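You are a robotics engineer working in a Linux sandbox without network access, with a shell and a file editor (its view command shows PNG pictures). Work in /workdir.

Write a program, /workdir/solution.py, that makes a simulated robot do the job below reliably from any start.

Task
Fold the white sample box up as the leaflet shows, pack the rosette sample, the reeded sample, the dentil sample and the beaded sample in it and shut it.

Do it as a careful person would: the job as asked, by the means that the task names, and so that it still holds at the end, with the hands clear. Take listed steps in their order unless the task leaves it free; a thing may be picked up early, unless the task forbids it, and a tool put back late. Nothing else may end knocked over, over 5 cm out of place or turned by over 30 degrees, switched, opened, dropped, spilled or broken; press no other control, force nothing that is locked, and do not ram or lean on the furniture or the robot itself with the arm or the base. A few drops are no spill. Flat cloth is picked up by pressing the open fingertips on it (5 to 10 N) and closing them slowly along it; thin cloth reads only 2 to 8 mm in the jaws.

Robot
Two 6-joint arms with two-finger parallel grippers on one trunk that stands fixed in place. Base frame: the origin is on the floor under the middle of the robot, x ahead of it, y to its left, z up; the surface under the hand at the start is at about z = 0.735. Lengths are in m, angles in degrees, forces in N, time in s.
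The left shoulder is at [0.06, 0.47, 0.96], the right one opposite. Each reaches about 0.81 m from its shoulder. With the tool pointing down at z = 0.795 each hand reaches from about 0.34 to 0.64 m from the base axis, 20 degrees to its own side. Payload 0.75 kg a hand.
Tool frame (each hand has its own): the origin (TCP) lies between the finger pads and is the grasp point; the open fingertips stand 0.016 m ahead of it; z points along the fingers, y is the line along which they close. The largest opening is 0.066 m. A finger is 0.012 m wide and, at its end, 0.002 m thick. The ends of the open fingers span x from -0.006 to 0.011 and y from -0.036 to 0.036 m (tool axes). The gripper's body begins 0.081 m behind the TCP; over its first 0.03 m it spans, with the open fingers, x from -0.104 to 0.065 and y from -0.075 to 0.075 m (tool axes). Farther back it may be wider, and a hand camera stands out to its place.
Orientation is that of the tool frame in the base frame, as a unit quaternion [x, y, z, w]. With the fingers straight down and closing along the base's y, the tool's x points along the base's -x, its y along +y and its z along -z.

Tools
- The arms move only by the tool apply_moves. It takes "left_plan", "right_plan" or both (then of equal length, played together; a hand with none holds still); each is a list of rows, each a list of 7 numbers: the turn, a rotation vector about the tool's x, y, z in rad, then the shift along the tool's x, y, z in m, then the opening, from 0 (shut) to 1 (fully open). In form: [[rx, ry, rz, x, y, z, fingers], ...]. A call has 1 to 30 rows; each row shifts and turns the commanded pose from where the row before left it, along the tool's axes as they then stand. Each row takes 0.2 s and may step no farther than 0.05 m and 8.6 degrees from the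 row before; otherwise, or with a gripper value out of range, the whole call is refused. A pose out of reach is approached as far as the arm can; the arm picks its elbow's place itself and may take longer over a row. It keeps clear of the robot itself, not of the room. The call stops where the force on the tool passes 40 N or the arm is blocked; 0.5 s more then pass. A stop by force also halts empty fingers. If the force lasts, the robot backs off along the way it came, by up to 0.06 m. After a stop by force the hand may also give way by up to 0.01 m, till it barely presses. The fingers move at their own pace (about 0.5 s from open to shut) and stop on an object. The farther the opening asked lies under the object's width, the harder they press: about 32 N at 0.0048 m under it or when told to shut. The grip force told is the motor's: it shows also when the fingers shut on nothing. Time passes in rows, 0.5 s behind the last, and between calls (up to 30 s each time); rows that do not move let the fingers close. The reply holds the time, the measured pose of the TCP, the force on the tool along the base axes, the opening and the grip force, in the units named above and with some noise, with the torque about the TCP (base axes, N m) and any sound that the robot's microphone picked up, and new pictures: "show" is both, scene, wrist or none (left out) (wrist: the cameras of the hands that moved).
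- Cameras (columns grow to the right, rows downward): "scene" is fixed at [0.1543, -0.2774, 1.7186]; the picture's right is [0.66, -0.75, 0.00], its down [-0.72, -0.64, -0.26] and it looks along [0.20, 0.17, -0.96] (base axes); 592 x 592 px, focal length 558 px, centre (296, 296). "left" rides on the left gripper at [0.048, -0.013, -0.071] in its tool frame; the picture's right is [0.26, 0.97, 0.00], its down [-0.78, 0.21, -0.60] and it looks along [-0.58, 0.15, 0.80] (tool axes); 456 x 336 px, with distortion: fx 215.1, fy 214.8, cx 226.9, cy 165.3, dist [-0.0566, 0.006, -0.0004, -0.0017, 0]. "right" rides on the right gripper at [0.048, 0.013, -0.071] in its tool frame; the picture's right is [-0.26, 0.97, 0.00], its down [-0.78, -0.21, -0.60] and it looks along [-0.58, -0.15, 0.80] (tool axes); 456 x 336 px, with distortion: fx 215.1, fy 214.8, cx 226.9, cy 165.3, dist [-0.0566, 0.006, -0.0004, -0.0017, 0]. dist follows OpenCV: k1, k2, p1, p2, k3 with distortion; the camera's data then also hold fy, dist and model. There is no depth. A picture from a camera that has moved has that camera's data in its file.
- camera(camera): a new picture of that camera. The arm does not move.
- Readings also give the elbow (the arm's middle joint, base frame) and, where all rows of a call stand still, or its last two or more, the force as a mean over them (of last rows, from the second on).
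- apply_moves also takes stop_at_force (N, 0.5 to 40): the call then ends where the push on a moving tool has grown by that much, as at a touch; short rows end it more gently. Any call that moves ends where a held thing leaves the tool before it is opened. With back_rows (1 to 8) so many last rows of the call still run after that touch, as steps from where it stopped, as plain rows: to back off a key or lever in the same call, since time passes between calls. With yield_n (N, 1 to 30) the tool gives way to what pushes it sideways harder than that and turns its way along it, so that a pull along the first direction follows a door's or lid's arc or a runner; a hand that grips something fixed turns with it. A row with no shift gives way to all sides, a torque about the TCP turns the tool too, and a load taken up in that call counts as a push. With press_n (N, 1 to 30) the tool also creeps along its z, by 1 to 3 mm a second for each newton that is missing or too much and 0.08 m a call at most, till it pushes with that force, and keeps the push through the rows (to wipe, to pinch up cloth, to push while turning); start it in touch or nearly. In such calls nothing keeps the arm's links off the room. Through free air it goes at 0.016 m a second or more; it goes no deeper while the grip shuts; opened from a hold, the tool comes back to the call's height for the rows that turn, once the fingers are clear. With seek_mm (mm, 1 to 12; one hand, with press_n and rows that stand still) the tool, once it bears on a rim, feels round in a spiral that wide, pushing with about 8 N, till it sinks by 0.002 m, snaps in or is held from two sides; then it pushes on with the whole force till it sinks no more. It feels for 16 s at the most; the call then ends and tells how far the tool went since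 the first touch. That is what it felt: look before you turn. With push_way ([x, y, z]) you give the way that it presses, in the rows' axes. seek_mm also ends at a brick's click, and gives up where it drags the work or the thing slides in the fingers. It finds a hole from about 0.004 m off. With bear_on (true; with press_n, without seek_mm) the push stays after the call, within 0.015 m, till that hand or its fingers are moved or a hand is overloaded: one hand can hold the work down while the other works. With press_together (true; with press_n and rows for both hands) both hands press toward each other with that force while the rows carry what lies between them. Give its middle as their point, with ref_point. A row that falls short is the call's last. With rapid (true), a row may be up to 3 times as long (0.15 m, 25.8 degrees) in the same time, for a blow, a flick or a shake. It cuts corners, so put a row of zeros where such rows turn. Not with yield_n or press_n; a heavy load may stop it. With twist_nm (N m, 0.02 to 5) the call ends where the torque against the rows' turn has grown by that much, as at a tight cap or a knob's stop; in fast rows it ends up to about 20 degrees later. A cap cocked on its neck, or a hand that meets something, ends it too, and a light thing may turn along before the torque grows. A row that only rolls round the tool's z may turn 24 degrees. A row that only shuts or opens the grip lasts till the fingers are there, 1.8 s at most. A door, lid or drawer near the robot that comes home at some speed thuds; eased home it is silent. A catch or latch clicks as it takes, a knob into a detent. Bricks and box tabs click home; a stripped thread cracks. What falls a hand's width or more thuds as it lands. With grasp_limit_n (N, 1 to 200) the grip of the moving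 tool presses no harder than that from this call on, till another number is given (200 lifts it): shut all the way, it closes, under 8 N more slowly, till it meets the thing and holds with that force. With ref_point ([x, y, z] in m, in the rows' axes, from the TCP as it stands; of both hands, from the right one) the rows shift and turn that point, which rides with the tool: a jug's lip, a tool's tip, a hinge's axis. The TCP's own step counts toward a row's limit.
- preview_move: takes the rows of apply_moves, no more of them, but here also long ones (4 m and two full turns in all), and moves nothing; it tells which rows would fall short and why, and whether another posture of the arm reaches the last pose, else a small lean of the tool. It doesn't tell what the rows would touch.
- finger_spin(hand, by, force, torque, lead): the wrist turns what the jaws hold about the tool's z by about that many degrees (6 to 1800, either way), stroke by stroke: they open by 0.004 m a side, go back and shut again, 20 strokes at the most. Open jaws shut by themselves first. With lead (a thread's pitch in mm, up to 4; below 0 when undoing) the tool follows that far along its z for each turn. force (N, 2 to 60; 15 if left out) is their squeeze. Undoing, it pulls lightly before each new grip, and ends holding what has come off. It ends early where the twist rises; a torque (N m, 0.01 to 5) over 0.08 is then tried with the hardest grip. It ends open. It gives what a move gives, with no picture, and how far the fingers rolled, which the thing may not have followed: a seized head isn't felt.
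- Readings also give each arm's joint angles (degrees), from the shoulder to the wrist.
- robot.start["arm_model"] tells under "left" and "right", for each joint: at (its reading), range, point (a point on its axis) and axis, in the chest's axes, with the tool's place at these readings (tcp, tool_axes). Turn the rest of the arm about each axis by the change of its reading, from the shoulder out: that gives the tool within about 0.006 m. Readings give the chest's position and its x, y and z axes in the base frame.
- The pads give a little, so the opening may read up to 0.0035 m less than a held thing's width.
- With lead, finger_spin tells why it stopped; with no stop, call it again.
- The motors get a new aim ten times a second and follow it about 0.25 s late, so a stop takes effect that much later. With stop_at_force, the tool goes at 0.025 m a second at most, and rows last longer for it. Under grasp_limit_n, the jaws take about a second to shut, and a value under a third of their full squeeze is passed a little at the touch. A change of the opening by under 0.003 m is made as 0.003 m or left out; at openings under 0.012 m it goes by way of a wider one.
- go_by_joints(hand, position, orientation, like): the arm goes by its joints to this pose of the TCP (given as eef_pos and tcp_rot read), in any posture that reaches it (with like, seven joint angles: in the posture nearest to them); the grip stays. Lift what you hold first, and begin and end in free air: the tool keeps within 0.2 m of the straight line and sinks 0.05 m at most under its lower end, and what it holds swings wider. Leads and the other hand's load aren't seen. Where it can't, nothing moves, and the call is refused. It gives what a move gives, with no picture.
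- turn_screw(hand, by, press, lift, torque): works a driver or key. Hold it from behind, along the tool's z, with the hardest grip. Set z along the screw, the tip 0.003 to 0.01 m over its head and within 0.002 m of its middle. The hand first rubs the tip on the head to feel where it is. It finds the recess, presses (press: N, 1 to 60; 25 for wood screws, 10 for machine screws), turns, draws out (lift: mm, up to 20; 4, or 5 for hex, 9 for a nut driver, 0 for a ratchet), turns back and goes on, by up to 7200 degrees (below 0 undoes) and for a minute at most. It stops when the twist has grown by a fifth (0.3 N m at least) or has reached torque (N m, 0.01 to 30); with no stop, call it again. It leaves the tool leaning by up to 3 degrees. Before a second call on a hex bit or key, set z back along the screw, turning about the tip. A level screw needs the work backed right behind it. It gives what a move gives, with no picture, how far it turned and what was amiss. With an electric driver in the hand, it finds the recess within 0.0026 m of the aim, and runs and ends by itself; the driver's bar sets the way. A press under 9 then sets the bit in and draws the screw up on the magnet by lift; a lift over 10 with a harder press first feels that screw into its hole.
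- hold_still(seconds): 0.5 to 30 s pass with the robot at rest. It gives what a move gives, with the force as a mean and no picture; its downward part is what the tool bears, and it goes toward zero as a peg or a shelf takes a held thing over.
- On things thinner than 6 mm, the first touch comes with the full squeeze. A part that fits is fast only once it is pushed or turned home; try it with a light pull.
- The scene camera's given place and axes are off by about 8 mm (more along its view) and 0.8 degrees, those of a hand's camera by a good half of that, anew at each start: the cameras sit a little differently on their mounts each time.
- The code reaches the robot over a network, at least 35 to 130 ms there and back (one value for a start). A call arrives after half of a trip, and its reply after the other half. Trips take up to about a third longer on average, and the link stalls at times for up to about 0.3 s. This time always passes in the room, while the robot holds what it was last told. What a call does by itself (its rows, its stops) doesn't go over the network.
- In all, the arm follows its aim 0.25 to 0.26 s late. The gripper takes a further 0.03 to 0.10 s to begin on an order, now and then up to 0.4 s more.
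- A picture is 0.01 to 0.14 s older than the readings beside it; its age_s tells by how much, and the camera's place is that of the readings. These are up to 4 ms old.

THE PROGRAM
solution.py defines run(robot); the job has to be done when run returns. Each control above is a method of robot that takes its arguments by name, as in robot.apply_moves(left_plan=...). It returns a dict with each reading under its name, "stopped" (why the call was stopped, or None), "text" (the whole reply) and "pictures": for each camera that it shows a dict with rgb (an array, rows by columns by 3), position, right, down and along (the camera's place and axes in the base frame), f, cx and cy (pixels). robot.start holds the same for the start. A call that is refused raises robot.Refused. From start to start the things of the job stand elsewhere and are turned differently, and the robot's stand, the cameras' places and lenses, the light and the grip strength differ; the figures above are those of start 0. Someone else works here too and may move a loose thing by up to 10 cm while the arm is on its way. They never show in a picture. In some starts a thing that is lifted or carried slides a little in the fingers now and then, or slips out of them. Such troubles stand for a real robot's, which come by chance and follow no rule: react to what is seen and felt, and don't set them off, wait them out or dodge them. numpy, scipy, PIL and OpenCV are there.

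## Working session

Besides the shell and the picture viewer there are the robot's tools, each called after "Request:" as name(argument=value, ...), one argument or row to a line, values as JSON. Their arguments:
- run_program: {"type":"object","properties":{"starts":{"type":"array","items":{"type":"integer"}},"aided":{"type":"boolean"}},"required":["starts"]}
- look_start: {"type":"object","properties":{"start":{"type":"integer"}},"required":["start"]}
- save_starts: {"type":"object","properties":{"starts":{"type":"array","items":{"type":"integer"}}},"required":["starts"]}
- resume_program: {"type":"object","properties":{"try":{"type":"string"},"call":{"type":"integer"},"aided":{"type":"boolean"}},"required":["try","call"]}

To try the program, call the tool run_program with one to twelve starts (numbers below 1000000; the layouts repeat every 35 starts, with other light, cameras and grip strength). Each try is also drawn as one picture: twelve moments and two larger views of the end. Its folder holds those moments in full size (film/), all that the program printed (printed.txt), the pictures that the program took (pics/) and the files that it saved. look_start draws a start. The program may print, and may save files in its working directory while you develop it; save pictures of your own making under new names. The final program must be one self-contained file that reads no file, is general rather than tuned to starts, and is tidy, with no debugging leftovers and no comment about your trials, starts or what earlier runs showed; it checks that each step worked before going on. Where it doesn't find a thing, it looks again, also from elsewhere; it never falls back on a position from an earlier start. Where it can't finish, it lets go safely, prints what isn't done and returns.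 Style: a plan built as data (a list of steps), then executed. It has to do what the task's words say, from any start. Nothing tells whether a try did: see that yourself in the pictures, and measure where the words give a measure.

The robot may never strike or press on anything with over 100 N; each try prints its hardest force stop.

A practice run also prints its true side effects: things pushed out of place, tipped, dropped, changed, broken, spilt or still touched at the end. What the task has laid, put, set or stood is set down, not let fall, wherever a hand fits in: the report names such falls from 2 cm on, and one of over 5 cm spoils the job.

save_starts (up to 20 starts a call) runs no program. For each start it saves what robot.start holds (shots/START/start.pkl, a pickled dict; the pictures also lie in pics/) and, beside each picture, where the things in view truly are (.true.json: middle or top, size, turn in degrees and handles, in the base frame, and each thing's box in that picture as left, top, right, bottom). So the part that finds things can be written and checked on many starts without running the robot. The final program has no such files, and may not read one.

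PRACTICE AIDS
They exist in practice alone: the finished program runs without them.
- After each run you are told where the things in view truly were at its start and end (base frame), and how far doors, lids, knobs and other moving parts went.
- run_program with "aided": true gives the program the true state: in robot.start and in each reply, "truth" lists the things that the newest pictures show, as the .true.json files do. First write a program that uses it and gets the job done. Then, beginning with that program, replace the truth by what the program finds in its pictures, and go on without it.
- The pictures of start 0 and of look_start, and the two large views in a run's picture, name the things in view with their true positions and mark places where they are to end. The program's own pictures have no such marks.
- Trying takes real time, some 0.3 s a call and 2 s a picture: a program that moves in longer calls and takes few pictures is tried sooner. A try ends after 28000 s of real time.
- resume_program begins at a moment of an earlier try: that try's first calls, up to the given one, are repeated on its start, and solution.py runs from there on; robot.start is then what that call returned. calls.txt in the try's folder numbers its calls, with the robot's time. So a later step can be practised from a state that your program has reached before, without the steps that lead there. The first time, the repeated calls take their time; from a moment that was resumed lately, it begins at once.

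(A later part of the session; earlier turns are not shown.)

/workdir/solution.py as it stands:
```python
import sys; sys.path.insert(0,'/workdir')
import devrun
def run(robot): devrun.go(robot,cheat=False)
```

Request:
run_program(
  starts=[37,38,39,42,43,45,46,47],
  aided=true,
)

```text
start 37: the program ran to its end; ended at 1735 s after 802 calls; force stops 0; side effects: none; picture: runs/046_start37/film.png
truly, at the start (base frame, m): white sample box middle [0.396, 0.16, 0.736], turned -19.0 degrees; rosette sample middle [0.36, -0.268, 0.748], turned 69.0 degrees; white sample box inside top [0.397, 0.161, 0.738], turned -19.0 degrees; reeded sample middle [0.392, -0.183, 0.748], turned 73.0 degrees; dentil sample middle [0.282, -0.238, 0.748], turned 64.0 degrees; beaded sample middle [0.314, -0.154, 0.748], turned 72.0 degrees; sample tray middle [0.337, -0.211, 0.741], turned 69.0 degrees; white sample box front wall middle [0.366, 0.069, 0.736], turned to -0.0 degrees (shut 90.0, open 0.0); white sample box wall top middle [0.357, 0.044, 0.736], turned to -0.0 degrees (shut 90.0, open 0.0); white sample box inner wall middle [0.349, 0.019, 0.736], turned to 0.0 degrees (shut 90.0, open 0.0); white sample box left front ear middle [0.256, 0.104, 0.736], turned to -0.0 degrees (shut 90.0, open 0.0); white sample box left side middle [0.287, 0.197, 0.736], turned to 0.0 degrees (shut 90.0, open 0.0); white sample box right front ear middle [0.474, 0.031, 0.736], turned to -0.0 degrees (shut 90.0, open 0.0); white sample box right side middle [0.505, 0.123, 0.736], turned to 0.0 degrees (shut 90.0, open 0.0); white sample box back wall middle [0.427, 0.25, 0.736], turned to -0.0 degrees (shut 90.0, open 0.0); white sample box left back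 ear middle [0.318, 0.286, 0.736], turned to 0.0 degrees (shut 90.0, open 0.0)
truly, at the end (base frame, m): white sample box middle [0.346, 0.021, 0.736], turned -1.0 degrees; rosette sample middle [0.301, 0.058, 0.747], turned 113.0 degrees; white sample box inside top [0.346, 0.023, 0.738], turned -1.0 degrees; reeded sample middle [0.394, 0.052, 0.747], turned 89.0 degrees; dentil sample middle [0.298, 0.0, 0.747], turned 89.0 degrees; beaded sample middle [0.351, -0.003, 0.747], turned 89.0 degrees; sample tray middle [0.341, -0.218, 0.741], turned 69.0 degrees; white sample box back wall middle [0.347, 0.094, 0.76], turned to 87.3 degrees (shut 90.0, open 0.0); white sample box left back ear middle [0.282, 0.091, 0.76], turned to 89.4 degrees (shut 90.0, open 0.0); white sample box right back ear middle [0.413, 0.089, 0.76], turned to 89.4 degrees (shut 90.0, open 0.0); white sample box wall top middle [0.345, -0.047, 0.784], turned to 86.1 degrees (shut 90.0, open 0.0); white sample box front wall middle [0.345, -0.05, 0.76], turned to 89.5 degrees (shut 90.0, open 0.0); white sample box lid middle [0.346, 0.029, 0.784], turned to 92.6 degrees (shut 90.0, open 0.0); white sample box inner wall middle [0.345, -0.044, 0.761], turned to 94.2 degrees (shut 90.0, open 0.0); white sample box lid flap middle [0.345, -0.039, 0.765], turned to 85.8 degrees (shut 90.0, open 0.0); white sample box left front ear middle [0.282, -0.046, 0.76], turned to 89.6 degrees (shut 90.0, open 0.0)
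truly, parts that move: white sample box front wall turns from 90 (shut) to 0 (open) degrees: -0 at the start, -0.9 to 90.6 on the way, 89.5 at the end; white sample box wall top turns from 90 (shut) to 0 (open) degrees: -0 at the start, -0.5 to 87.5 on the way, 86.1 at the end; white sample box inner wall turns from 90 (shut) to 0 (open) degrees: 0 at the start, 0 to 126.9 on the way, 94.2 at the end; white sample box left front ear turns from 90 (shut) to 0 (open) degrees: -0 at the start, -34.4 to 145.5 on the way, 89.6 at the end; white sample box left side turns from 90 (shut) to 0 (open) degrees: 0 at the start, 0 to 148.1 on the way, 89.2 at the end; white sample box right front ear turns from 90 (shut) to 0 (open) degrees: -0 at the start, -25.4 to 146.1 on the way, 89.6 at the end; white sample box right side turns from 90 (shut) to 0 (open) degrees: 0 at the start, 0 to 145.3 on the way, 89.2 at the end; white sample box back wall turns from 90 (shut) to 0 (open) degrees: -0 at the start, -0.7 to 90.6 on the way, 87.3 at the end
done

start 38: the program ran to its end; ended at 1200 s after 585 calls; force stops 0; side effects: sample tray was pushed out of place; picture: runs/046_start38/film.png
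truly, at the start (base frame, m): white sample box middle [0.451, 0.098, 0.736], turned -20.0 degrees; rosette sample middle [0.545, -0.28, 0.748], turned 115.0 degrees; white sample box inside top [0.451, 0.099, 0.738], turned -20.0 degrees; reeded sample middle [0.507, -0.199, 0.748], turned 119.0 degrees; dentil sample middle [0.469, -0.316, 0.748], turned 110.0 degrees; beaded sample middle [0.431, -0.234, 0.748], turned 118.0 degrees; white sample box left front ear middle [0.309, 0.047, 0.736], turned to -0.0 degrees (shut 90.0, open 0.0); sample tray middle [0.488, -0.257, 0.741], turned 115.0 degrees; white sample box left side middle [0.343, 0.138, 0.736], turned to 0.0 degrees (shut 90.0, open 0.0); white sample box wall top middle [0.408, -0.017, 0.736], turned to -0.0 degrees (shut 90.0, open 0.0); white sample box front wall middle [0.417, 0.008, 0.736], turned to -0.0 degrees (shut 90.0, open 0.0); white sample box inner wall middle [0.399, -0.042, 0.736], turned to 0.0 degrees (shut 90.0, open 0.0); white sample box left back ear middle [0.376, 0.227, 0.736], turned to 0.0 degrees (shut 90.0, open 0.0); white sample box back wall middle [0.484, 0.187, 0.736], turned to -0.0 degrees (shut 90.0, open 0.0); white sample box right front ear middle [0.524, -0.034, 0.736], turned to -0.0 degrees (shut 90.0, open 0.0); white sample box right side middle [0.559, 0.057, 0.736], turned to 0.0 degrees (shut 90.0, open 0.0)
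truly, at the end (base frame, m): white sample box middle [0.299, 0.031, 0.737], turned -3.0 degrees; rosette sample middle [0.475, -0.447, 0.748], turned 115.0 degrees; white sample box inside top [0.299, 0.033, 0.738], turned -3.0 degrees; reeded sample middle [0.438, -0.365, 0.748], turned 119.0 degrees; dentil sample middle [0.399, -0.482, 0.748], turned 110.0 degrees; beaded sample middle [0.361, -0.4, 0.748], turned 118.0 degrees; white sample box lid flap middle [0.313, 0.302, 0.737], turned to 0.0 degrees (shut 90.0, open 0.0); white sample box lid middle [0.308, 0.216, 0.737], turned to 0.0 degrees (shut 90.0, open 0.0); white sample box right lid wing middle [0.413, 0.214, 0.737], turned to 0.2 degrees (shut 90.0, open 0.0); white sample box left lid wing middle [0.204, 0.224, 0.737], turned to 0.2 degrees (shut 90.0, open 0.0); sample tray middle [0.418, -0.424, 0.741], turned 115.0 degrees; white sample box back wall middle [0.304, 0.126, 0.737], turned to -0.0 degrees (shut 90.0, open 0.0); white sample box right back ear middle [0.368, 0.097, 0.76], turned to 87.4 degrees (shut 90.0, open 0.0); white sample box left back ear middle [0.237, 0.104, 0.76], turned to 86.9 degrees (shut 90.0, open 0.0); white sample box wall top middle [0.296, -0.037, 0.784], turned to 81.8 degrees (shut 90.0, open 0.0); white sample box front wall middle [0.296, -0.041, 0.76], turned to 89.4 degrees (shut 90.0, open 0.0)
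truly, parts that move: white sample box left front ear turns from 90 (shut) to 0 (open) degrees: -0 at the start, -32.3 to 146.8 on the way, 89.6 at the end; white sample box left side turns from 90 (shut) to 0 (open) degrees: 0 at the start, 0 to 147.7 on the way, 88.9 at the end; white sample box wall top turns from 90 (shut) to 0 (open) degrees: -0 at the start, -0.4 to 81.8 on the way, 81.8 at the end; white sample box front wall turns from 90 (shut) to 0 (open) degrees: -0 at the start, -0.7 to 90.7 on the way, 89.4 at the end; white sample box inner wall turns from 90 (shut) to 0 (open) degrees: 0 at the start, 0 to 133.8 on the way, 97.2 at the end; white sample box left back ear turns from 90 (shut) to 0 (open) degrees: 0 at the start, -32.3 to 146.4 on the way, 86.9 at the end; white sample box back wall turns from 90 (shut) to 0 (open) degrees: -0 at the start, -0.7 to 0.3 on the way, -0 at the end; white sample box right front ear turns from 90 (shut) to 0 (open) degrees: -0 at the start, -27.9 to 146.2 on the way, 89.6 at the end
lock the front wall's tabs: the left arm has fallen short
stand the front wall up: the right arm has fallen short
stand the front wall up: the right arm has fallen short
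stand the front wall up: the right arm has fallen short
FAILED 13 stand the front wall up

start 39: the program ran to its end; ended at 1328 s after 603 calls; force stops 0; side effects: sample tray was pushed out of place; picture: runs/046_start39/film.png
truly, at the start (base frame, m): white sample box middle [0.317, 0.262, 0.736], turned -116.0 degrees; rosette sample middle [0.31, -0.029, 0.748], turned -121.0 degrees; white sample box inside top [0.318, 0.261, 0.738], turned -116.0 degrees; reeded sample middle [0.264, -0.107, 0.748], turned -117.0 degrees; dentil sample middle [0.382, -0.072, 0.748], turned -126.0 degrees; beaded sample middle [0.337, -0.149, 0.748], turned -118.0 degrees; white sample box right back ear middle [0.352, 0.117, 0.736], turned to 0.0 degrees (shut 90.0, open 0.0); white sample box right side middle [0.266, 0.158, 0.736], turned to 0.0 degrees (shut 90.0, open 0.0); sample tray middle [0.323, -0.089, 0.741], turned -121.0 degrees; white sample box back wall middle [0.402, 0.22, 0.736], turned to -0.0 degrees (shut 90.0, open 0.0); white sample box right lid wing middle [0.44, 0.085, 0.736], turned to 0.0 degrees (shut 90.0, open 0.0); white sample box lid middle [0.483, 0.181, 0.736], turned to 0.0 degrees (shut 90.0, open 0.0); white sample box front wall middle [0.231, 0.303, 0.736], turned to -0.0 degrees (shut 90.0, open 0.0); white sample box wall top middle [0.207, 0.315, 0.736], turned to -0.0 degrees (shut 90.0, open 0.0); white sample box left back ear middle [0.452, 0.324, 0.736], turned to 0.0 degrees (shut 90.0, open 0.0); white sample box lid flap middle [0.56, 0.144, 0.736], turned to 0.0 degrees (shut 90.0, open 0.0)
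truly, at the end (base frame, m): white sample box middle [0.353, -0.009, 0.737], turned -1.0 degrees; rosette sample middle [0.404, -0.363, 0.748], turned -120.0 degrees; white sample box inside top [0.353, -0.007, 0.738], turned -1.0 degrees; reeded sample middle [0.358, -0.44, 0.748], turned -116.0 degrees; dentil sample middle [0.476, -0.405, 0.748], turned -125.0 degrees; beaded sample middle [0.431, -0.483, 0.748], turned -117.0 degrees; white sample box lid flap middle [0.359, 0.262, 0.737], turned to 0.2 degrees (shut 90.0, open 0.0); white sample box lid middle [0.357, 0.176, 0.737], turned to -0.0 degrees (shut 90.0, open 0.0); white sample box left lid wing middle [0.252, 0.181, 0.737], turned to 0.2 degrees (shut 90.0, open 0.0); sample tray middle [0.417, -0.423, 0.741], turned -120.0 degrees; white sample box right lid wing middle [0.462, 0.177, 0.737], turned to 0.3 degrees (shut 90.0, open 0.0); white sample box wall top middle [0.352, -0.077, 0.784], turned to 87.2 degrees (shut 90.0, open 0.0); white sample box front wall middle [0.352, -0.081, 0.76], turned to 89.4 degrees (shut 90.0, open 0.0); white sample box left front ear middle [0.289, -0.076, 0.76], turned to 89.6 degrees (shut 90.0, open 0.0); white sample box inner wall middle [0.352, -0.074, 0.761], turned to 91.9 degrees (shut 90.0, open 0.0); white sample box back wall middle [0.355, 0.086, 0.737], turned to -0.0 degrees (shut 90.0, open 0.0)
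truly, parts that move: white sample box right back ear turns from 90 (shut) to 0 (open) degrees: 0 at the start, -26.4 to 145.5 on the way, 85.9 at the end; white sample box right side turns from 90 (shut) to 0 (open) degrees: 0 at the start, 0 to 145.9 on the way, 89.2 at the end; white sample box back wall turns from 90 (shut) to 0 (open) degrees: -0 at the start, -2 to 0.5 on the way, -0 at the end; white sample box right lid wing turns from 90 (shut) to 0 (open) degrees: 0 at the start, 0 to 0.3 on the way, 0.3 at the end; white sample box lid turns from 90 (shut) to 0 (open) degrees: 0 at the start, -0.2 to 1.5 on the way, -0 at the end; white sample box front wall turns from 90 (shut) to 0 (open) degrees: -0 at the start, -1.4 to 90.6 on the way, 89.4 at the end; white sample box wall top turns from 90 (shut) to 0 (open) degrees: -0 at the start, -0.4 to 89.1 on the way, 87.2 at the end; white sample box left back ear turns from 90 (shut) to 0 (open) degrees: 0 at the start, -31.8 to 146.8 on the way, 86.8 at the end
lock the front wall's tabs: the left arm has fallen short
lock the front wall's tabs: the left arm has fallen short
lock the front wall's tabs: the tabs don't click home
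FAILED 15 lock the front wall's tabs

start 42: the program ran to its end; ended at 1784 s after 828 calls; force stops 0; side effects: none; picture: runs/046_start42/film.png
truly, at the start (base frame, m): white sample box middle [0.383, 0.249, 0.736], turned -41.0 degrees; rosette sample middle [0.296, -0.243, 0.748], turned -1.0 degrees; white sample box inside top [0.384, 0.25, 0.738], turned -41.0 degrees; reeded sample middle [0.386, -0.244, 0.748], turned 3.0 degrees; dentil sample middle [0.297, -0.159, 0.748], turned -6.0 degrees; beaded sample middle [0.387, -0.16, 0.748], turned 2.0 degrees; sample tray middle [0.342, -0.201, 0.741], turned -1.0 degrees; white sample box wall top middle [0.303, 0.157, 0.736], turned to -0.0 degrees (shut 90.0, open 0.0); white sample box front wall middle [0.32, 0.177, 0.736], turned to -0.0 degrees (shut 90.0, open 0.0); white sample box inner wall middle [0.285, 0.137, 0.736], turned to 0.0 degrees (shut 90.0, open 0.0); white sample box right front ear middle [0.406, 0.099, 0.736], turned to -0.0 degrees (shut 90.0, open 0.0); white sample box left front ear middle [0.233, 0.251, 0.736], turned to -0.0 degrees (shut 90.0, open 0.0); white sample box right side middle [0.47, 0.173, 0.736], turned to 0.0 degrees (shut 90.0, open 0.0); white sample box left side middle [0.297, 0.324, 0.736], turned to 0.0 degrees (shut 90.0, open 0.0); white sample box back wall middle [0.446, 0.32, 0.736], turned to -0.0 degrees (shut 90.0, open 0.0); white sample box right back ear middle [0.532, 0.244, 0.736], turned to 0.0 degrees (shut 90.0, open 0.0)
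truly, at the end (base frame, m): sample tray middle [0.343, -0.203, 0.741], turned -1.0 degrees; white sample box back wall middle [0.346, 0.106, 0.76], turned to 87.3 degrees (shut 90.0, open 0.0); white sample box lid middle [0.347, 0.04, 0.783], turned to 92.7 degrees (shut 90.0, open 0.0); white sample box wall top middle [0.348, -0.036, 0.784], turned to 87.0 degrees (shut 90.0, open 0.0); white sample box front wall middle [0.348, -0.039, 0.76], turned to 89.4 degrees (shut 90.0, open 0.0); white sample box inner wall middle [0.348, -0.032, 0.761], turned to 92.1 degrees (shut 90.0, open 0.0); white sample box lid flap middle [0.348, -0.027, 0.764], turned to 86.8 degrees (shut 90.0, open 0.0); white sample box left lid wing middle [0.26, 0.036, 0.766], turned to 88.3 degrees (shut 90.0, open 0.0); white sample box left side middle [0.255, 0.032, 0.76], turned to 89.2 degrees (shut 90.0, open 0.0); white sample box right side middle [0.439, 0.034, 0.76], turned to 89.2 degrees (shut 90.0, open 0.0)
truly, parts that move: white sample box wall top turns from 90 (shut) to 0 (open) degrees: -0 at the start, -0.4 to 89.6 on the way, 87 at the end; white sample box front wall turns from 90 (shut) to 0 (open) degrees: -0 at the start, -1 to 90.7 on the way, 89.4 at the end; white sample box inner wall turns from 90 (shut) to 0 (open) degrees: 0 at the start, 0 to 126.4 on the way, 92.1 at the end; white sample box right front ear turns from 90 (shut) to 0 (open) degrees: -0 at the start, -26.5 to 145.3 on the way, 89.6 at the end; white sample box left front ear turns from 90 (shut) to 0 (open) degrees: -0 at the start, -24 to 147.1 on the way, 89.6 at the end; white sample box right side turns from 90 (shut) to 0 (open) degrees: 0 at the start, 0 to 145.9 on the way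, 89.2 at the end; white sample box left side turns from 90 (shut) to 0 (open) degrees: 0 at the start, 0 to 144.9 on the way, 89.2 at the end; white sample box back wall turns from 90 (shut) to 0 (open) degrees: -0 at the start, -0.7 to 90.5 on the way, 87.3 at the end
stand the front wall up: the front wall stands at 37 degrees
done

start 43: the program ran to its end; ended at 1683 s after 810 calls; force stops 0; side effects: none; picture: runs/046_start43/film.png
truly, at the start (base frame, m): white sample box middle [0.413, 0.265, 0.736], turned -42.0 degrees; rosette sample middle [0.42, -0.067, 0.748], turned -111.0 degrees; white sample box inside top [0.414, 0.266, 0.738], turned -42.0 degrees; reeded sample middle [0.388, -0.151, 0.748], turned -107.0 degrees; dentil sample middle [0.498, -0.096, 0.748], turned -116.0 degrees; beaded sample middle [0.466, -0.181, 0.748], turned -108.0 degrees; sample tray middle [0.443, -0.124, 0.741], turned -111.0 degrees; white sample box inner wall middle [0.314, 0.154, 0.736], turned to 0.0 degrees (shut 90.0, open 0.0); white sample box wall top middle [0.332, 0.174, 0.736], turned to -0.0 degrees (shut 90.0, open 0.0); white sample box front wall middle [0.35, 0.194, 0.736], turned to -0.0 degrees (shut 90.0, open 0.0); white sample box right front ear middle [0.434, 0.116, 0.736], turned to -0.0 degrees (shut 90.0, open 0.0); white sample box left front ear middle [0.262, 0.269, 0.736], turned to -0.0 degrees (shut 90.0, open 0.0); white sample box right side middle [0.499, 0.188, 0.736], turned to 0.0 degrees (shut 90.0, open 0.0); white sample box left side middle [0.327, 0.342, 0.736], turned to 0.0 degrees (shut 90.0, open 0.0); white sample box back wall middle [0.476, 0.336, 0.736], turned to -0.0 degrees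 (shut 90.0, open 0.0); white sample box right back ear middle [0.562, 0.259, 0.736], turned to 0.0 degrees (shut 90.0, open 0.0)
truly, at the end (base frame, m): white sample box back wall middle [0.349, 0.178, 0.76], turned to 87.3 degrees (shut 90.0, open 0.0); white sample box lid middle [0.348, 0.113, 0.784], turned to 92.6 degrees (shut 90.0, open 0.0); white sample box left side middle [0.256, 0.107, 0.76], turned to 89.2 degrees (shut 90.0, open 0.0); sample tray middle [0.448, -0.13, 0.741], turned -112.0 degrees; white sample box right side middle [0.44, 0.105, 0.76], turned to 89.2 degrees (shut 90.0, open 0.0); white sample box wall top middle [0.347, 0.037, 0.784], turned to 84.6 degrees (shut 90.0, open 0.0); white sample box inner wall middle [0.347, 0.041, 0.761], turned to 94.6 degrees (shut 90.0, open 0.0)
truly, parts that move: white sample box inner wall turns from 90 (shut) to 0 (open) degrees: 0 at the start, 0 to 127.3 on the way, 94.6 at the end; white sample box wall top turns from 90 (shut) to 0 (open) degrees: -0 at the start, -0.5 to 87.4 on the way, 84.6 at the end; white sample box front wall turns from 90 (shut) to 0 (open) degrees: -0 at the start, -1 to 90.6 on the way, 89.4 at the end; white sample box right front ear turns from 90 (shut) to 0 (open) degrees: -0 at the start, -27.9 to 145.1 on the way, 89.6 at the end; white sample box left front ear turns from 90 (shut) to 0 (open) degrees: -0 at the start, -24.5 to 146.5 on the way, 89.6 at the end; white sample box right side turns from 90 (shut) to 0 (open) degrees: 0 at the start, 0 to 146.7 on the way, 89.2 at the end; white sample box left side turns from 90 (shut) to 0 (open) degrees: 0 at the start, 0 to 144.9 on the way, 89.2 at the end; white sample box back wall turns from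 90 (shut) to 0 (open) degrees: -0 at the start, -0.7 to 90.6 on the way, 87.3 at the end
draw the tray aside: the tray is not to be seen
done

start 45: the program ran to its end; ended at 1702 s after 788 calls; force stops 0; side effects: none; picture: runs/046_start45/film.png
truly, at the start (base frame, m): white sample box middle [0.387, 0.155, 0.736], turned -64.0 degrees; rosette sample middle [0.393, -0.247, 0.748], turned 70.0 degrees; white sample box inside top [0.388, 0.155, 0.738], turned -64.0 degrees; reeded sample middle [0.424, -0.163, 0.748], turned 74.0 degrees; dentil sample middle [0.314, -0.218, 0.748], turned 65.0 degrees; beaded sample middle [0.345, -0.134, 0.748], turned 73.0 degrees; sample tray middle [0.369, -0.19, 0.741], turned 70.0 degrees; white sample box front wall middle [0.301, 0.113, 0.736], turned to -0.0 degrees (shut 90.0, open 0.0); white sample box wall top middle [0.277, 0.101, 0.736], turned to -0.0 degrees (shut 90.0, open 0.0); white sample box inner wall middle [0.253, 0.09, 0.736], turned to 0.0 degrees (shut 90.0, open 0.0); white sample box right front ear middle [0.349, 0.009, 0.736], turned to -0.0 degrees (shut 90.0, open 0.0); white sample box right side middle [0.437, 0.051, 0.736], turned to 0.0 degrees (shut 90.0, open 0.0); white sample box left front ear middle [0.249, 0.216, 0.736], turned to -0.0 degrees (shut 90.0, open 0.0); white sample box left side middle [0.336, 0.258, 0.736], turned to 0.0 degrees (shut 90.0, open 0.0); white sample box back wall middle [0.472, 0.196, 0.736], turned to -0.0 degrees (shut 90.0, open 0.0); white sample box right back ear middle [0.522, 0.093, 0.736], turned to 0.0 degrees (shut 90.0, open 0.0)
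truly, at the end (base frame, m): sample tray middle [0.37, -0.196, 0.741], turned 70.0 degrees; white sample box back wall middle [0.352, 0.115, 0.76], turned to 87.3 degrees (shut 90.0, open 0.0); white sample box lid middle [0.351, 0.049, 0.783], turned to 92.8 degrees (shut 90.0, open 0.0); white sample box left lid wing middle [0.264, 0.047, 0.766], turned to 88.2 degrees (shut 90.0, open 0.0); white sample box wall top middle [0.351, -0.027, 0.784], turned to 86.9 degrees (shut 90.0, open 0.0); white sample box left side middle [0.26, 0.043, 0.76], turned to 89.2 degrees (shut 90.0, open 0.0); white sample box front wall middle [0.351, -0.03, 0.76], turned to 89.4 degrees (shut 90.0, open 0.0); white sample box right side middle [0.443, 0.041, 0.76], turned to 89.2 degrees (shut 90.0, open 0.0); white sample box inner wall middle [0.351, -0.023, 0.761], turned to 92.3 degrees (shut 90.0, open 0.0); white sample box lid flap middle [0.351, -0.018, 0.764], turned to 86.8 degrees (shut 90.0, open 0.0)
truly, parts that move: white sample box front wall turns from 90 (shut) to 0 (open) degrees: -0 at the start, -0.6 to 90.7 on the way, 89.4 at the end; white sample box wall top turns from 90 (shut) to 0 (open) degrees: -0 at the start, -0.5 to 89.5 on the way, 86.9 at the end; white sample box inner wall turns from 90 (shut) to 0 (open) degrees: 0 at the start, 0 to 127.8 on the way, 92.3 at the end; white sample box right front ear turns from 90 (shut) to 0 (open) degrees: -0 at the start, -24.9 to 145.1 on the way, 89.6 at the end; white sample box right side turns from 90 (shut) to 0 (open) degrees: 0 at the start, 0 to 145.1 on the way, 89.2 at the end; white sample box left front ear turns from 90 (shut) to 0 (open) degrees: -0 at the start, -28.8 to 145.5 on the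 way, 89.6 at the end; white sample box left side turns from 90 (shut) to 0 (open) degrees: 0 at the start, 0 to 146.9 on the way, 89.2 at the end; white sample box back wall turns from 90 (shut) to 0 (open) degrees: -0 at the start, -1.4 to 90.6 on the way, 87.3 at the end
done

start 46: the program ran to its end; ended at 1932 s after 904 calls; force stops 0; side effects: none; picture: runs/046_start46/film.png
truly, at the start (base frame, m): white sample box middle [0.332, 0.145, 0.736], turned -68.0 degrees; rosette sample middle [0.407, -0.173, 0.748], turned 168.0 degrees; white sample box inside top [0.334, 0.146, 0.738], turned -68.0 degrees; reeded sample middle [0.32, -0.154, 0.748], turned 172.0 degrees; dentil sample middle [0.39, -0.255, 0.748], turned 163.0 degrees; beaded sample middle [0.302, -0.236, 0.748], turned 171.0 degrees; sample tray middle [0.355, -0.204, 0.741], turned 168.0 degrees; white sample box front wall middle [0.244, 0.11, 0.736], turned to -0.0 degrees (shut 90.0, open 0.0); white sample box wall top middle [0.219, 0.1, 0.736], turned to -0.0 degrees (shut 90.0, open 0.0); white sample box right front ear middle [0.284, 0.002, 0.736], turned to -0.0 degrees (shut 90.0, open 0.0); white sample box inner wall middle [0.194, 0.09, 0.736], turned to 0.0 degrees (shut 90.0, open 0.0); white sample box right side middle [0.375, 0.039, 0.736], turned to 0.0 degrees (shut 90.0, open 0.0); white sample box left front ear middle [0.199, 0.216, 0.736], turned to -0.0 degrees (shut 90.0, open 0.0); white sample box back wall middle [0.421, 0.181, 0.736], turned to -0.0 degrees (shut 90.0, open 0.0); white sample box left side middle [0.289, 0.252, 0.736], turned to 0.0 degrees (shut 90.0, open 0.0); white sample box right back ear middle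 [0.463, 0.074, 0.736], turned to 0.0 degrees (shut 90.0, open 0.0)
truly, at the end (base frame, m): sample tray middle [0.357, -0.208, 0.741], turned 168.0 degrees; white sample box back wall middle [0.352, 0.102, 0.76], turned to 87.3 degrees (shut 90.0, open 0.0); white sample box wall top middle [0.351, -0.039, 0.784], turned to 84.5 degrees (shut 90.0, open 0.0); white sample box lid middle [0.351, 0.036, 0.783], turned to 92.8 degrees (shut 90.0, open 0.0); white sample box front wall middle [0.351, -0.043, 0.76], turned to 89.4 degrees (shut 90.0, open 0.0); white sample box inner wall middle [0.351, -0.035, 0.761], turned to 94.6 degrees (shut 90.0, open 0.0); white sample box lid flap middle [0.351, -0.031, 0.764], turned to 86.7 degrees (shut 90.0, open 0.0); white sample box left lid wing middle [0.264, 0.034, 0.766], turned to 88.4 degrees (shut 90.0, open 0.0); white sample box left side middle [0.259, 0.03, 0.76], turned to 89.2 degrees (shut 90.0, open 0.0); white sample box right side middle [0.443, 0.028, 0.76], turned to 89.2 degrees (shut 90.0, open 0.0)
truly, parts that move: white sample box front wall turns from 90 (shut) to 0 (open) degrees: -0 at the start, -2.5 to 90.6 on the way, 89.4 at the end; white sample box wall top turns from 90 (shut) to 0 (open) degrees: -0 at the start, -0.7 to 87.9 on the way, 84.5 at the end; white sample box right front ear turns from 90 (shut) to 0 (open) degrees: -0 at the start, -31.8 to 145.2 on the way, 89.6 at the end; white sample box inner wall turns from 90 (shut) to 0 (open) degrees: 0 at the start, 0 to 132.4 on the way, 94.6 at the end; white sample box right side turns from 90 (shut) to 0 (open) degrees: 0 at the start, 0 to 147.5 on the way, 89.2 at the end; white sample box left front ear turns from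 90 (shut) to 0 (open) degrees: -0 at the start, -27.9 to 146.4 on the way, 89.6 at the end; white sample box back wall turns from 90 (shut) to 0 (open) degrees: -0 at the start, -0.8 to 90.6 on the way, 87.3 at the end; white sample box left side turns from 90 (shut) to 0 (open) degrees: 0 at the start, 0 to 146.5 on the way, 89.2 at the end
lock the front wall's tabs: the left arm has fallen short
lock the front wall's tabs: the left arm has fallen short
done

start 47: the program ran to its end; ended at 1603 s after 746 calls; force stops 0; side effects: none; picture: runs/046_start47/film.png
truly, at the start (base frame, m): white sample box middle [0.343, 0.053, 0.736], turned -99.0 degrees; rosette sample middle [0.308, -0.267, 0.748], turned -66.0 degrees; white sample box inside top [0.344, 0.053, 0.738], turned -99.0 degrees; reeded sample middle [0.344, -0.349, 0.748], turned -62.0 degrees; dentil sample middle [0.384, -0.233, 0.748], turned -71.0 degrees; beaded sample middle [0.421, -0.315, 0.748], turned -63.0 degrees; white sample box right side middle [0.325, -0.061, 0.736], turned to 0.0 degrees (shut 90.0, open 0.0); white sample box right back ear middle [0.418, -0.076, 0.736], turned to 0.0 degrees (shut 90.0, open 0.0); white sample box back wall middle [0.437, 0.038, 0.736], turned to -0.0 degrees (shut 90.0, open 0.0); white sample box right front ear middle [0.228, -0.045, 0.736], turned to -0.0 degrees (shut 90.0, open 0.0); white sample box front wall middle [0.249, 0.068, 0.736], turned to -0.0 degrees (shut 90.0, open 0.0); white sample box wall top middle [0.222, 0.072, 0.736], turned to -0.0 degrees (shut 90.0, open 0.0); white sample box right lid wing middle [0.512, -0.08, 0.736], turned to 0.0 degrees (shut 90.0, open 0.0); white sample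 box lid middle [0.526, 0.024, 0.736], turned to 0.0 degrees (shut 90.0, open 0.0); white sample box left side middle [0.361, 0.167, 0.736], turned to 0.0 degrees (shut 90.0, open 0.0); white sample box inner wall middle [0.196, 0.076, 0.736], turned to 0.0 degrees (shut 90.0, open 0.0)
truly, at the end (base frame, m): white sample box middle [0.347, -0.064, 0.736], turned 0.0 degrees; rosette sample middle [0.303, -0.031, 0.747], turned -21.0 degrees; white sample box inside top [0.347, -0.062, 0.738], turned 0.0 degrees; reeded sample middle [0.396, -0.032, 0.747], turned -89.0 degrees; dentil sample middle [0.302, -0.086, 0.747], turned -89.0 degrees; beaded sample middle [0.354, -0.086, 0.747], turned -89.0 degrees; sample tray middle [0.369, -0.297, 0.741], turned -67.0 degrees; white sample box wall top middle [0.348, -0.132, 0.784], turned to 87.2 degrees (shut 90.0, open 0.0); white sample box front wall middle [0.348, -0.136, 0.76], turned to 89.4 degrees (shut 90.0, open 0.0); white sample box inner wall middle [0.348, -0.129, 0.761], turned to 92.1 degrees (shut 90.0, open 0.0); white sample box lid flap middle [0.348, -0.124, 0.765], turned to 86.8 degrees (shut 90.0, open 0.0); white sample box left front ear middle [0.285, -0.133, 0.76], turned to 89.6 degrees (shut 90.0, open 0.0); white sample box lid middle [0.347, -0.057, 0.784], turned to 92.6 degrees (shut 90.0, open 0.0); white sample box left lid wing middle [0.26, -0.06, 0.766], turned to 88.1 degrees (shut 90.0, open 0.0); white sample box left side middle [0.256, -0.064, 0.76], turned to 89.2 degrees (shut 90.0, open 0.0); white sample box right lid wing middle [0.435, -0.059, 0.766], turned to 88.1 degrees (shut 90.0, open 0.0)
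truly, parts that move: white sample box right side turns from 90 (shut) to 0 (open) degrees: 0 at the start, 0 to 146.8 on the way, 89.2 at the end; white sample box right back ear turns from 90 (shut) to 0 (open) degrees: 0 at the start, -28.2 to 144.9 on the way, 89.4 at the end; white sample box back wall turns from 90 (shut) to 0 (open) degrees: -0 at the start, -1.3 to 90.6 on the way, 87.3 at the end; white sample box right front ear turns from 90 (shut) to 0 (open) degrees: -0 at the start, -28.2 to 145.6 on the way, 89.6 at the end; white sample box front wall turns from 90 (shut) to 0 (open) degrees: -0 at the start, -1.2 to 90.6 on the way, 89.4 at the end; white sample box wall top turns from 90 (shut) to 0 (open) degrees: -0 at the start, -0.4 to 89.6 on the way, 87.2 at the end; white sample box right lid wing turns from 90 (shut) to 0 (open) degrees: 0 at the start, 0 to 147.9 on the way, 88.1 at the end; white sample box lid turns from 90 (shut) to 0 (open) degrees: 0 at the start, -2.3 to 92.8 on the way, 92.6 at the end
done
```

```bash
cd /workdir; for k in 38 39 46; do echo "--- $k"; n=$(grep -n '^== 15' runs/046_start$k/log.txt | head -1 | cut -d: -f1); sed -n "$((n-4)),$((n+32))p" runs/046_start$k/log.txt | sed -E 's/ (ros|ree|den|bea)=[^ ]*//g' | cut -c1-420; done
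```

```text
--- 38
518 roll_front:1376 R e[-2.4 -0.1  2.8] F[ -9 -11   5] op26.0/1 | wt=16 iw=130 rs=88 @=0.351,-0.002,0
519 roll_front:1378 R e[-3.8  0.8 -1.4] F[3 7 6] op26.9/3 | wt=21 iw=132
520 roll_front:1379 R e[-6.  -0.1 -4.3] F[ 13  17 -10] op9.2/20 | wt=54 fw=91 iw=124 rs=89 @=0.350,-0.003,0
521 roll_front:1381 | wt=58 iw=121
== 15 lock the front wall's tabs call 521 t1086 real1787
522 lock_front:1402 R e[-0.1  0.1 -0. ] F[4 6 0] op8.4/30 | 
523 press>travel>lift:382 L e[-0.7  0.4 -5.6] F[-1  3 -8] op0.0/18 | wt=59 iw=120
524 press_tabs>press>travel:356 L e[-9.2 23.4 16.2] F[-6 19  0] op0.0/17 | wt=60 fw=90 @=0.349,-0.004,0
525 press_tabs>press>travel:356 L e[ 0.5  1.8 -1.1] F[-6 18  2] op0.0/18 | 
526 lock_front>press_tabs>press:369 L e[ 1.1  2.9 -4.3] F[-4 13  3] op0.0/18 | @=0.349,-0.005,0
527 press_tabs>press>settle:338 L e[ 0.8  1.8 -4.6] F[-2  3 -7] op0.0/17 | 
528 press_tabs>press>settle:338 L e[0.6 0.6 0.1] F[-1  4 -8] op0.0/18 | 
529 lock_front>press_tabs>press:371 L e[ 0.  -0.5  0. ] F[ 1 -3 21] op0.0/18 |  left hand out of reach, approached as far as the arm can: row 6 (row 6: the arm would meet the robot's body; short by 0.01 m and 1.0 degrees)
530 lock_front>press_tabs:1391 R e[-0.8 -1.5 -0.1] F[2 2 1] op9.0/5 | wt=61 iw=119
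531 lock_front>press_tabs:1392 | wt=67 iw=113
532 lock_front>press_tabs:1391 R e[-1.8 -1.4 -0.9] F[-3 -5  0] op14.3/5 | wt=70 iw=104 rs=88 @=0.350,-0.006,-1
533 lock_front>press_tabs:1392 | 
534 lock_front>press_tabs:1391 R e[-1.8 -1.7 -0.9] F[-3 -2  0] op14.0/4 | 
535 lock_front>press_tabs:1392 | 
536 press>travel>lift:382 L e[ 4.4 -6.9 10.5] F[ 1 -1 -8] op0.0/18 | wt=66 iw=114 @=0.350,-0.005,-1
537 press_tabs>press>travel:356 L e[ 2.  -4.4  7.4] F[-6 19  2] op0.0/18 | 
538 lock_front>press_tabs>press:369 L e[ 2.4 -3.   5.9] F[ 0 -4  5] op0.0/18 | 
539 press_tabs>press>settle:338 L e[ 1.4  1.2 -0. ] F[ 2 -3  3] op0.0/18 | 
540 lock_front>press_tabs>press:371 L e[ 0.9  0.8 -0.5] F[ 2 -4 21] op0.0/18 | wt=70 iw=110 bw=-1 rbe=87 @=0.350,-0.005,0 left hand out of reach, approached as far as the arm can: row 6 (row 6: the arm would meet the robot's body; short by 0.011 m and 1.0 degrees)
541 recover>park>travel:356 L e[ -41.1 -368.9 -137.8] F[ 2 -4 21] op0.0/18 | wt=73 iw=107 bw=0 @=0.350,-0.005,-1 left hand out of reach, approached as far as the arm can: row 1 (row 1: the arm would meet the robot's body; short by 0.029 m and 1.0 degrees)
542 recover>let_go:1150 R e[ 0.2 -0.8 -0.5] F[-2 -5  0] op21.3/0 | wt=81 iw=98 rs=89 @=0.349,-0.005,0 heard: click, click
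543 recover>let_go:1151 R e[-0.1 -1.1 -3. ] F[-2 -2 -7] op21.3/0 | 
544 recover>park>travel:356 R e[-0.7  0.8 -1.2] F[10  8  1] op66.1/0 | 
545 recover>park>start:399 | 
TROUBLE
== 13 stand the front wall up call 545 t1132 real1883
546 park>park>travel:356 L e[ -2.6   6.1 -15.3] F[11 -9 -1] op66.1/0 | wt=82 @=0.299,0.031,-3
547 park>park>start:399 | 
548 view_of>picture>travel:356 L e[-0.4  1.3 -3.1] F[-14  16  -5] op66.1/0 | fw=89 iw=97
549 look>view_of>picture:970 | 
  SEE 550 n248 a0.99 0.303,0.029,-3.3  err[ 0.6  0.5 -0.2]
551 view_of>picture>travel:356 L e[ 0.  -2.8 -0.4] F[ 10 -12   5] op66.1/0 | 
--- 39
456 roll_front:1376 R e[ 1.1 -0.1 -0.1] F[-11 -19   9] op23.8/17 | rs=87 wt=22 ls=87 iw=128 @=0.348,-0.011,0
457 roll_front:1378 R e[ 1.7  1.3 -2.4] F[-3 -8 10] op27.1/5 | wt=28 iw=126
458 roll_front:1379 R e[ 1.8  0.9 -3.4] F[15 14 -8] op8.9/18 | rs=88 fw=91 wt=56 ls=88 iw=123
459 roll_front:1381 | wt=59 iw=121
== 15 lock the front wall's tabs call 459 t1000 real1667
460 lock_front:1402 R e[ 0.  -0.1 -0.2] F[14 15  1] op8.6/18 | iw=120
461 press>travel>lift:382 L e[-1.5 -0.8  1.2] F[ 0  1 -6] op0.0/8 | fw=90
462 press_tabs>press>travel:356 L e[-11.3  21.5  17. ] F[-5 17  0] op0.0/8 | wt=60 @=0.347,-0.012,0
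463 press_tabs>press>travel:356 L e[-1.6 -0.9  1.1] F[-5 14  3] op0.0/8 | 
464 lock_front>press_tabs>press:369 L e[-0.8 -0.  -0.3] F[0 0 4] op0.0/8 | 
465 lock_front>press_tabs>press:371 L e[-1.  -0.2 -0.1] F[ 1 -7 23] op0.0/8 | iw=119 left hand out of reach, approached as far as the arm can: row 6 (row 6: the arm would meet the robot's body; short by 0.009 m and 1.0 degrees)
466 recover>park>travel:356 L e[ -6.6   8.4 -18.5] F[10 -8 -2] op66.0/0 | @=0.346,-0.010,-1
467 recover>park>start:399 | 
468 recover>let_go:1150 R e[-2.3  0.6  0.1] F[-6 -6  0] op20.8/1 | fw=89 wt=51 iw=114 @=0.346,-0.016,-2
469 recover>let_go:1151 R e[-2.1 -0.4 -3.1] F[ 3  4 -8] op21.1/2 | fw=90 wt=49 iw=115 @=0.345,-0.019,0,t3
470 recover>park>travel:356 R e[-0.9  2.9 -4.3] F[10  7  0] op65.7/0 | rs=85 fw=52 wt=34 ls=85 lfe=87 iw=75 rfe=87 @=0.345,-0.087,-5
471 recover>park>start:399 | 
TROUBLE
== 13 stand the front wall up call 471 t1026 real1723
472 view_of>picture>travel:356 L e[-3.6  0.7 -3.6] F[-9 12 -4] op66.0/0 | 
473 look>view_of>picture:970 | 
  SEE 474 n264 a0.73 0.351,-0.087,-4.3  err[ 0.6 -0.4  0.6]
475 view_of>picture>travel:356 L e[-4.   1.  -0.1] F[13 -8 -3] op66.0/0 | 
476 look>view_of>picture:970 | 
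  SEE 477 n791 a0.99 0.351,-0.087,-4.2 front wall=53 inner wall=109 err[ 0.6 -0.8  0.6  1.1 -0.3]
478 view_of>picture>travel:356 L e[-1.2  1.1 -4. ] F[-10  14  -8] op66.0/0 | 
479 look>view_of>picture:970 | 
  SEE 480 n407 a0.99 0.350,-0.087,-4.3  err[ 0.1 -0.6  0.6]
481 park>park>travel:356 L e[-1.6  0.8 -0.6] F[10 -7  1] op66.0/0 | 
482 carry>grip>travel:356 R e[-2.  -2.1 -0.1] F[2 4 5] op29.7/0 | 
483 stage>carry>grip:1135 R e[-1.3  0.1 -1.3] F[1 2 5] op29.7/0 | 
484 carry>grip>settle:338 R e[ 0.2  0.2 -1.4] F[ 4 10 -8] op29.7/0 | 
485 stage>carry>grip:1137 R e[ 1.3  0.  -0.3] F[ 7 14  0] op2.0/23 | rs=84 ls=90 lfe=88 @=0.344,-0.087,-4
486 lift_front>stage>carry:1126 R e[0.5 0.7 2.1] F[ 4  8 -5] op2.3/10 | ls=89 lfe=87 @=0.349,-0.011,-1,t1
487 stage>carry>settle:338 R e[ 1.7 -0.6 -0. ] F[ 0 -2  5] op2.3/10 | ls=90 @=0.350,-0.012,0
488 stage>carry>settle:338 R e[ 1.7 -0.6 -0. ] F[ -7 -16   4] op2.3/10 | ls=89
489 stage>carry>settle:338 R e[ 0.9  0.  -0.4] F[ -6 -17   3] op2.3/10 | @=0.350,-0.011,0
--- 46
419 roll_front:1376 R e[-1.   1.3 -1.4] F[ -9 -12   6] op25.8/3 | wt=23 iw=126
420 roll_front:1378 R e[-3.2  1.3 -6.1] F[1 0 8] op24.9/2 | wt=24 iw=132 @=0.354,-0.007,-1
421 roll_front:1379 R e[-3.4  3.9 -6.3] F[ 13  16 -10] op12.6/17 | fw=91 wt=48 iw=126 rs=90 ls=90
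422 roll_front:1381 | wt=58 iw=121 @=0.354,-0.008,-1
== 15 lock the front wall's tabs call 422 t926 real1531
423 lock_front:1402 R e[ 0.1 -0.1  0. ] F[ 9 11  4] op8.4/26 | 
424 press>travel>lift:382 L e[-2.7  0.  -0.7] F[-1  2 -7] op0.0/14 | wt=59
425 press_tabs>press>travel:356 L e[-12.7   7.2  26.6] F[-4 19  0] op0.0/13 | iw=120 @=0.354,-0.007,-1
426 press_tabs>press>travel:356 L e[-2.5 -0.1  1.1] F[-6 17  3] op0.0/14 | 
427 lock_front>press_tabs>press:369 L e[-0.8  1.9  0.1] F[ 0 -4  4] op0.0/14 | 
428 press_tabs>press>settle:338 L e[-1.3  3.9 -6. ] F[-5 18  3] op0.0/13 | fw=90
429 press_tabs>press>settle:338 L e[-0.4  1.5 -3.6] F[-6 17  3] op0.0/14 | @=0.354,-0.008,-1
430 press_tabs>press>settle:338 L e[ 0.9  0.6 -2.4] F[ 1  0 -6] op0.0/13 | 
431 press_tabs>press>settle:338 L e[ 1.4  0.7 -1.8] F[  6 -16  -6] op0.0/14 | 
432 lock_front>press_tabs>press:371 L e[ 0.5 -0.3 -0.3] F[ 0  2 15] op0.0/13 |  left hand out of reach, approached as far as the arm can: row 5 (row 5: the arm would meet the robot's body; short by 0.013 m and 1.0 degrees)
433 recover>park>travel:356 L e[  0.5   2.6 -12.3] F[10 -8 -2] op65.5/0 | wt=60 @=0.353,-0.007,-1
434 recover>park>start:399 | 
435 recover>let_go:1150 R e[-0.8  0.4  0.4] F[-5 -5  2] op20.7/1 | fw=89 wt=50 iw=115 lbe=86 @=0.353,-0.012,-1
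436 recover>let_go:1151 R e[-2.9 -2.1 -6.2] F[ 0  0 -8] op21.0/2 | wt=49 @=0.351,-0.016,-1,t2
437 recover>park>travel:356 R e[-2.2  4.  -3.8] F[9 8 0] op66.1/0 | fw=51 wt=34 rfe=86 iw=76 rs=88 lfe=87 ls=88 @=0.342,-0.140,-6
438 recover>park>start:399 | 
TROUBLE
== 13 stand the front wall up call 438 t953 real1593
439 view_of>picture>travel:356 L e[-0.3  0.5  2.2] F[-10  14  -5] op65.5/0 | 
440 look>view_of>picture:970 | 
  SEE 441 n261 a0.95 0.343,-0.139,-5.5  err[ 0.  -0.1  0.4]
442 view_of>picture>travel:356 L e[ 0.6  0.4 -0.1] F[-12  20 -10] op65.5/0 | 
443 look>view_of>picture:970 | 
  SEE 444 n308 a0.87 0.343,-0.139,-5.6  err[-0.  -0.   0.3]
445 park>park>travel:356 L e[ 2.3 -1.8  1. ] F[10 -8  1] op65.5/0 | 
446 carry>grip>travel:356 R e[ 1.7 -2.4  0.4] F[3 2 5] op30.0/0 | 
447 stage>carry>grip:1135 R e[ 2.1 -2.3 -0.2] F[2 3 5] op30.0/0 | 
448 carry>grip>settle:338 R e[ 1.8 -2.5 -0.7] F[ 1 -1  5] op30.0/0 | 
449 carry>grip>settle:338 R e[ 1.   0.3 -0.7] F[-5 -9  4] op30.0/0 | 
450 stage>carry>grip:1137 R e[ 2.   2.8 -0.3] F[ 0 -4  3] op2.2/12 | wt=33 ls=89 @=0.343,-0.138,-5
451 lift_front>stage>carry:1126 R e[-1.9  1.2  2. ] F[ 6 14 -5] op2.2/11 | @=0.351,-0.011,0,t1
452 stage>carry>settle:338 R e[-1.2 -0.1 -0.3] F[-1 -3  4] op2.2/11 | ls=90 @=0.352,-0.012,0
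```

```bash
cd /workdir; grep -h "out of reach" runs/046_*/log.txt runs/045_*/log.txt | sed -E 's/^[0-9]+ ([^ ]*) .*(left|right) hand out of reach, approached as far as the arm can:/\1 \2/' | sort | uniq -c | cut -c1-200; sed -n 1,25p mock.py; cat t13.py
```

```text
      1 carry>grip>settle:338 right row 1 (row 1: the arm would meet the robot's body; short by 0.017 m and 1.0 degrees)
      1 carry>grip>settle:338 right row 1 (row 1: the arm would meet the robot's body; short by 0.018 m and 1.0 degrees)
      1 carry>grip>travel:356 right row 14 (row 14: the arm would meet the robot's body; short by 0.008 m and 0.0 degrees)
      1 carry>grip>travel:356 right row 14 (row 14: the arm would meet the robot's body; short by 0.012 m and 0.0 degrees)
      1 carry>grip>travel:356 right row 14 (row 14: the arm would meet the robot's body; short by 0.016 m and 0.0 degrees)
      1 lock_front>press_tabs>press:371 left row 5 (row 5: the arm would meet the robot's body; short by 0.007 m and 1.0 degrees)
      1 lock_front>press_tabs>press:371 left row 5 (row 5: the arm would meet the robot's body; short by 0.013 m and 1.0 degrees)
      1 lock_front>press_tabs>press:371 left row 6 (row 6: the arm would meet the robot's body; short by 0.009 m and 1.0 degrees)
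      1 lock_front>press_tabs>press:371 left row 6 (row 6: the arm would meet the robot's body; short by 0.01 m and 1.0 degrees)
      1 lock_front>press_tabs>press:371 left row 6 (row 6: the arm would meet the robot's body; short by 0.01 m and 1.0 degrees) heard: click, click
      1 lock_front>press_tabs>press:371 left row 6 (row 6: the arm would meet the robot's body; short by 0.011 m and 1.0 degrees)
      1 recover>park>travel:346 right row 2 (row 2: joint 2 at its end (1 is at the shoulder); short by 0.038 m and 5.0 degrees)
      1 recover>park>travel:356 left row 1 (row 1: the arm would meet the robot's body; short by 0.029 m and 1.0 degrees)
      2 stage>carry>grip:1135 right row 1 (row 1: the arm would meet the robot's body; short by 0.003 m and 0.0 degrees)
      1 stage>carry>grip:1135 right row 2 (row 2: the arm would meet the robot's body; short by 0.009 m and 0.0 degrees)
      1 view_of>picture>travel:346 right row 2 (row 2: the arm is stretched; short by 0.025 m and 0.0 degrees)
      1 view_of>picture>travel:346 right row 2 (row 2: the arm is stretched; short by 0.044 m and 4.0 degrees)
      1 view_of>picture>travel:346 right row 5 (row 5: joint 2 at its end (1 is at the shoulder); short by 0.02 m and 0.0 degrees)
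import sys,pickle,json,runpy,os,numpy as np,copy
sys.path.insert(0,'/workdir')
from kin import *
import traceback
from scipy.spatial import cKDTree
from mot import CAL
def grid(x,y,z,d=.012): return np.array([(a,b,c) for a in np.linspace(*x,int((x[1]-x[0])/d)+2) for b in np.linspace(*y,int((y[1]-y[0])/d)+2) for c in np.linspace(*z,int((z[1]-z[0])/d)+2)])
BODY=np.vstack([grid((-.03,.03),(-.075,.075),(-.111,-.081)),grid((-.104,-.03),(-.025,.025),(-.135,-.085)),grid((.035,.065),(-.028,.028),(-.09,-.06)),grid((-.035,.035),(-.04,.04),(-.23,-.11),.02)])
FING=np.array([(.0035+a*(.005+.22*t),b*(.002+.32*t),.016-t) for t in np.arange(0,.098,.012) for a in(-1,0,1) for b in(0,1)]); NF=2*len(FING)
def cloud(arm,q,op):
    p,Rm=arm.fk(q); F=FING+[0,op/2,0]; return p+np.vstack([F,F*[1,-1,1],BODY])@Rm.T
class Mock:
    class Refused(Exception): pass
    def __init__(s,k):
        s.start=pickle.load(open(f'/workdir/shots/{k}/start.pkl','rb'))
        T={}
        for c in('scene','left','right'):
            for t in json.load(open(f'/workdir/shots/{k}/pics/000_{c}.true.json'))['things']: T[t["name"]]=t
        s.start['truth']=list(T.values()); s.o=dict(s.start); s.arm={h:Arm(s.start,h) for h in('left','right')}
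        s.cloud={}; s.off={h:np.radians(CAL.get((k,h),[[0]*6])[0]) for h in s.arm}
        s.q={h:qof(s.start,h) for h in s.arm}
        if len(sys.argv)>2:
            x,y,a=map(float,sys.argv[2:5]); s.start['truth']=[dict(T['white sample box'],centre=[x,y,.736],yaw=a)]+[t for n,t in T.items() if 'box' not in n]; s.o=dict(s.start)
    def apply_moves(s,**kw):
        s.o=dict(s.o)
import sys,pickle,numpy as np,importlib.util
np.set_printoptions(precision=1,suppress=True,linewidth=200)
run=sys.argv[1]; lo,hi=map(int,sys.argv[2].split('-'))
sp=importlib.util.spec_from_file_location('main',f'runs/{run}/main_used.py'); M=importlib.util.module_from_spec(sp); sys.modules['main']=M; sp.loader.exec_module(M)
st=pickle.load(open('shots/0/start.pkl','rb')); arms={s:M.Arm(st,s) for s in('left','right')}
f=open(f'runs/{run}/joints.pkl','rb'); rows=[]
while True:
    try: rows.append(pickle.load(f))
    except EOFError: break
for r,nx in zip(rows,rows[1:]):
    if lo<=r[0]<=hi:
        print(r[0],r[1][-1],*[f"| {h['side'][0]}{'*' if h['moved'] else ' '} at{arms[h['side']].forward(h['q'])[0]*1e3} sent-at{(g['sent'][0]-arms[h['side']].forward(h['q'])[0])*1e3} F{np.round(h['F'])}" for h,g in zip(r[2],nx[2])])
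```

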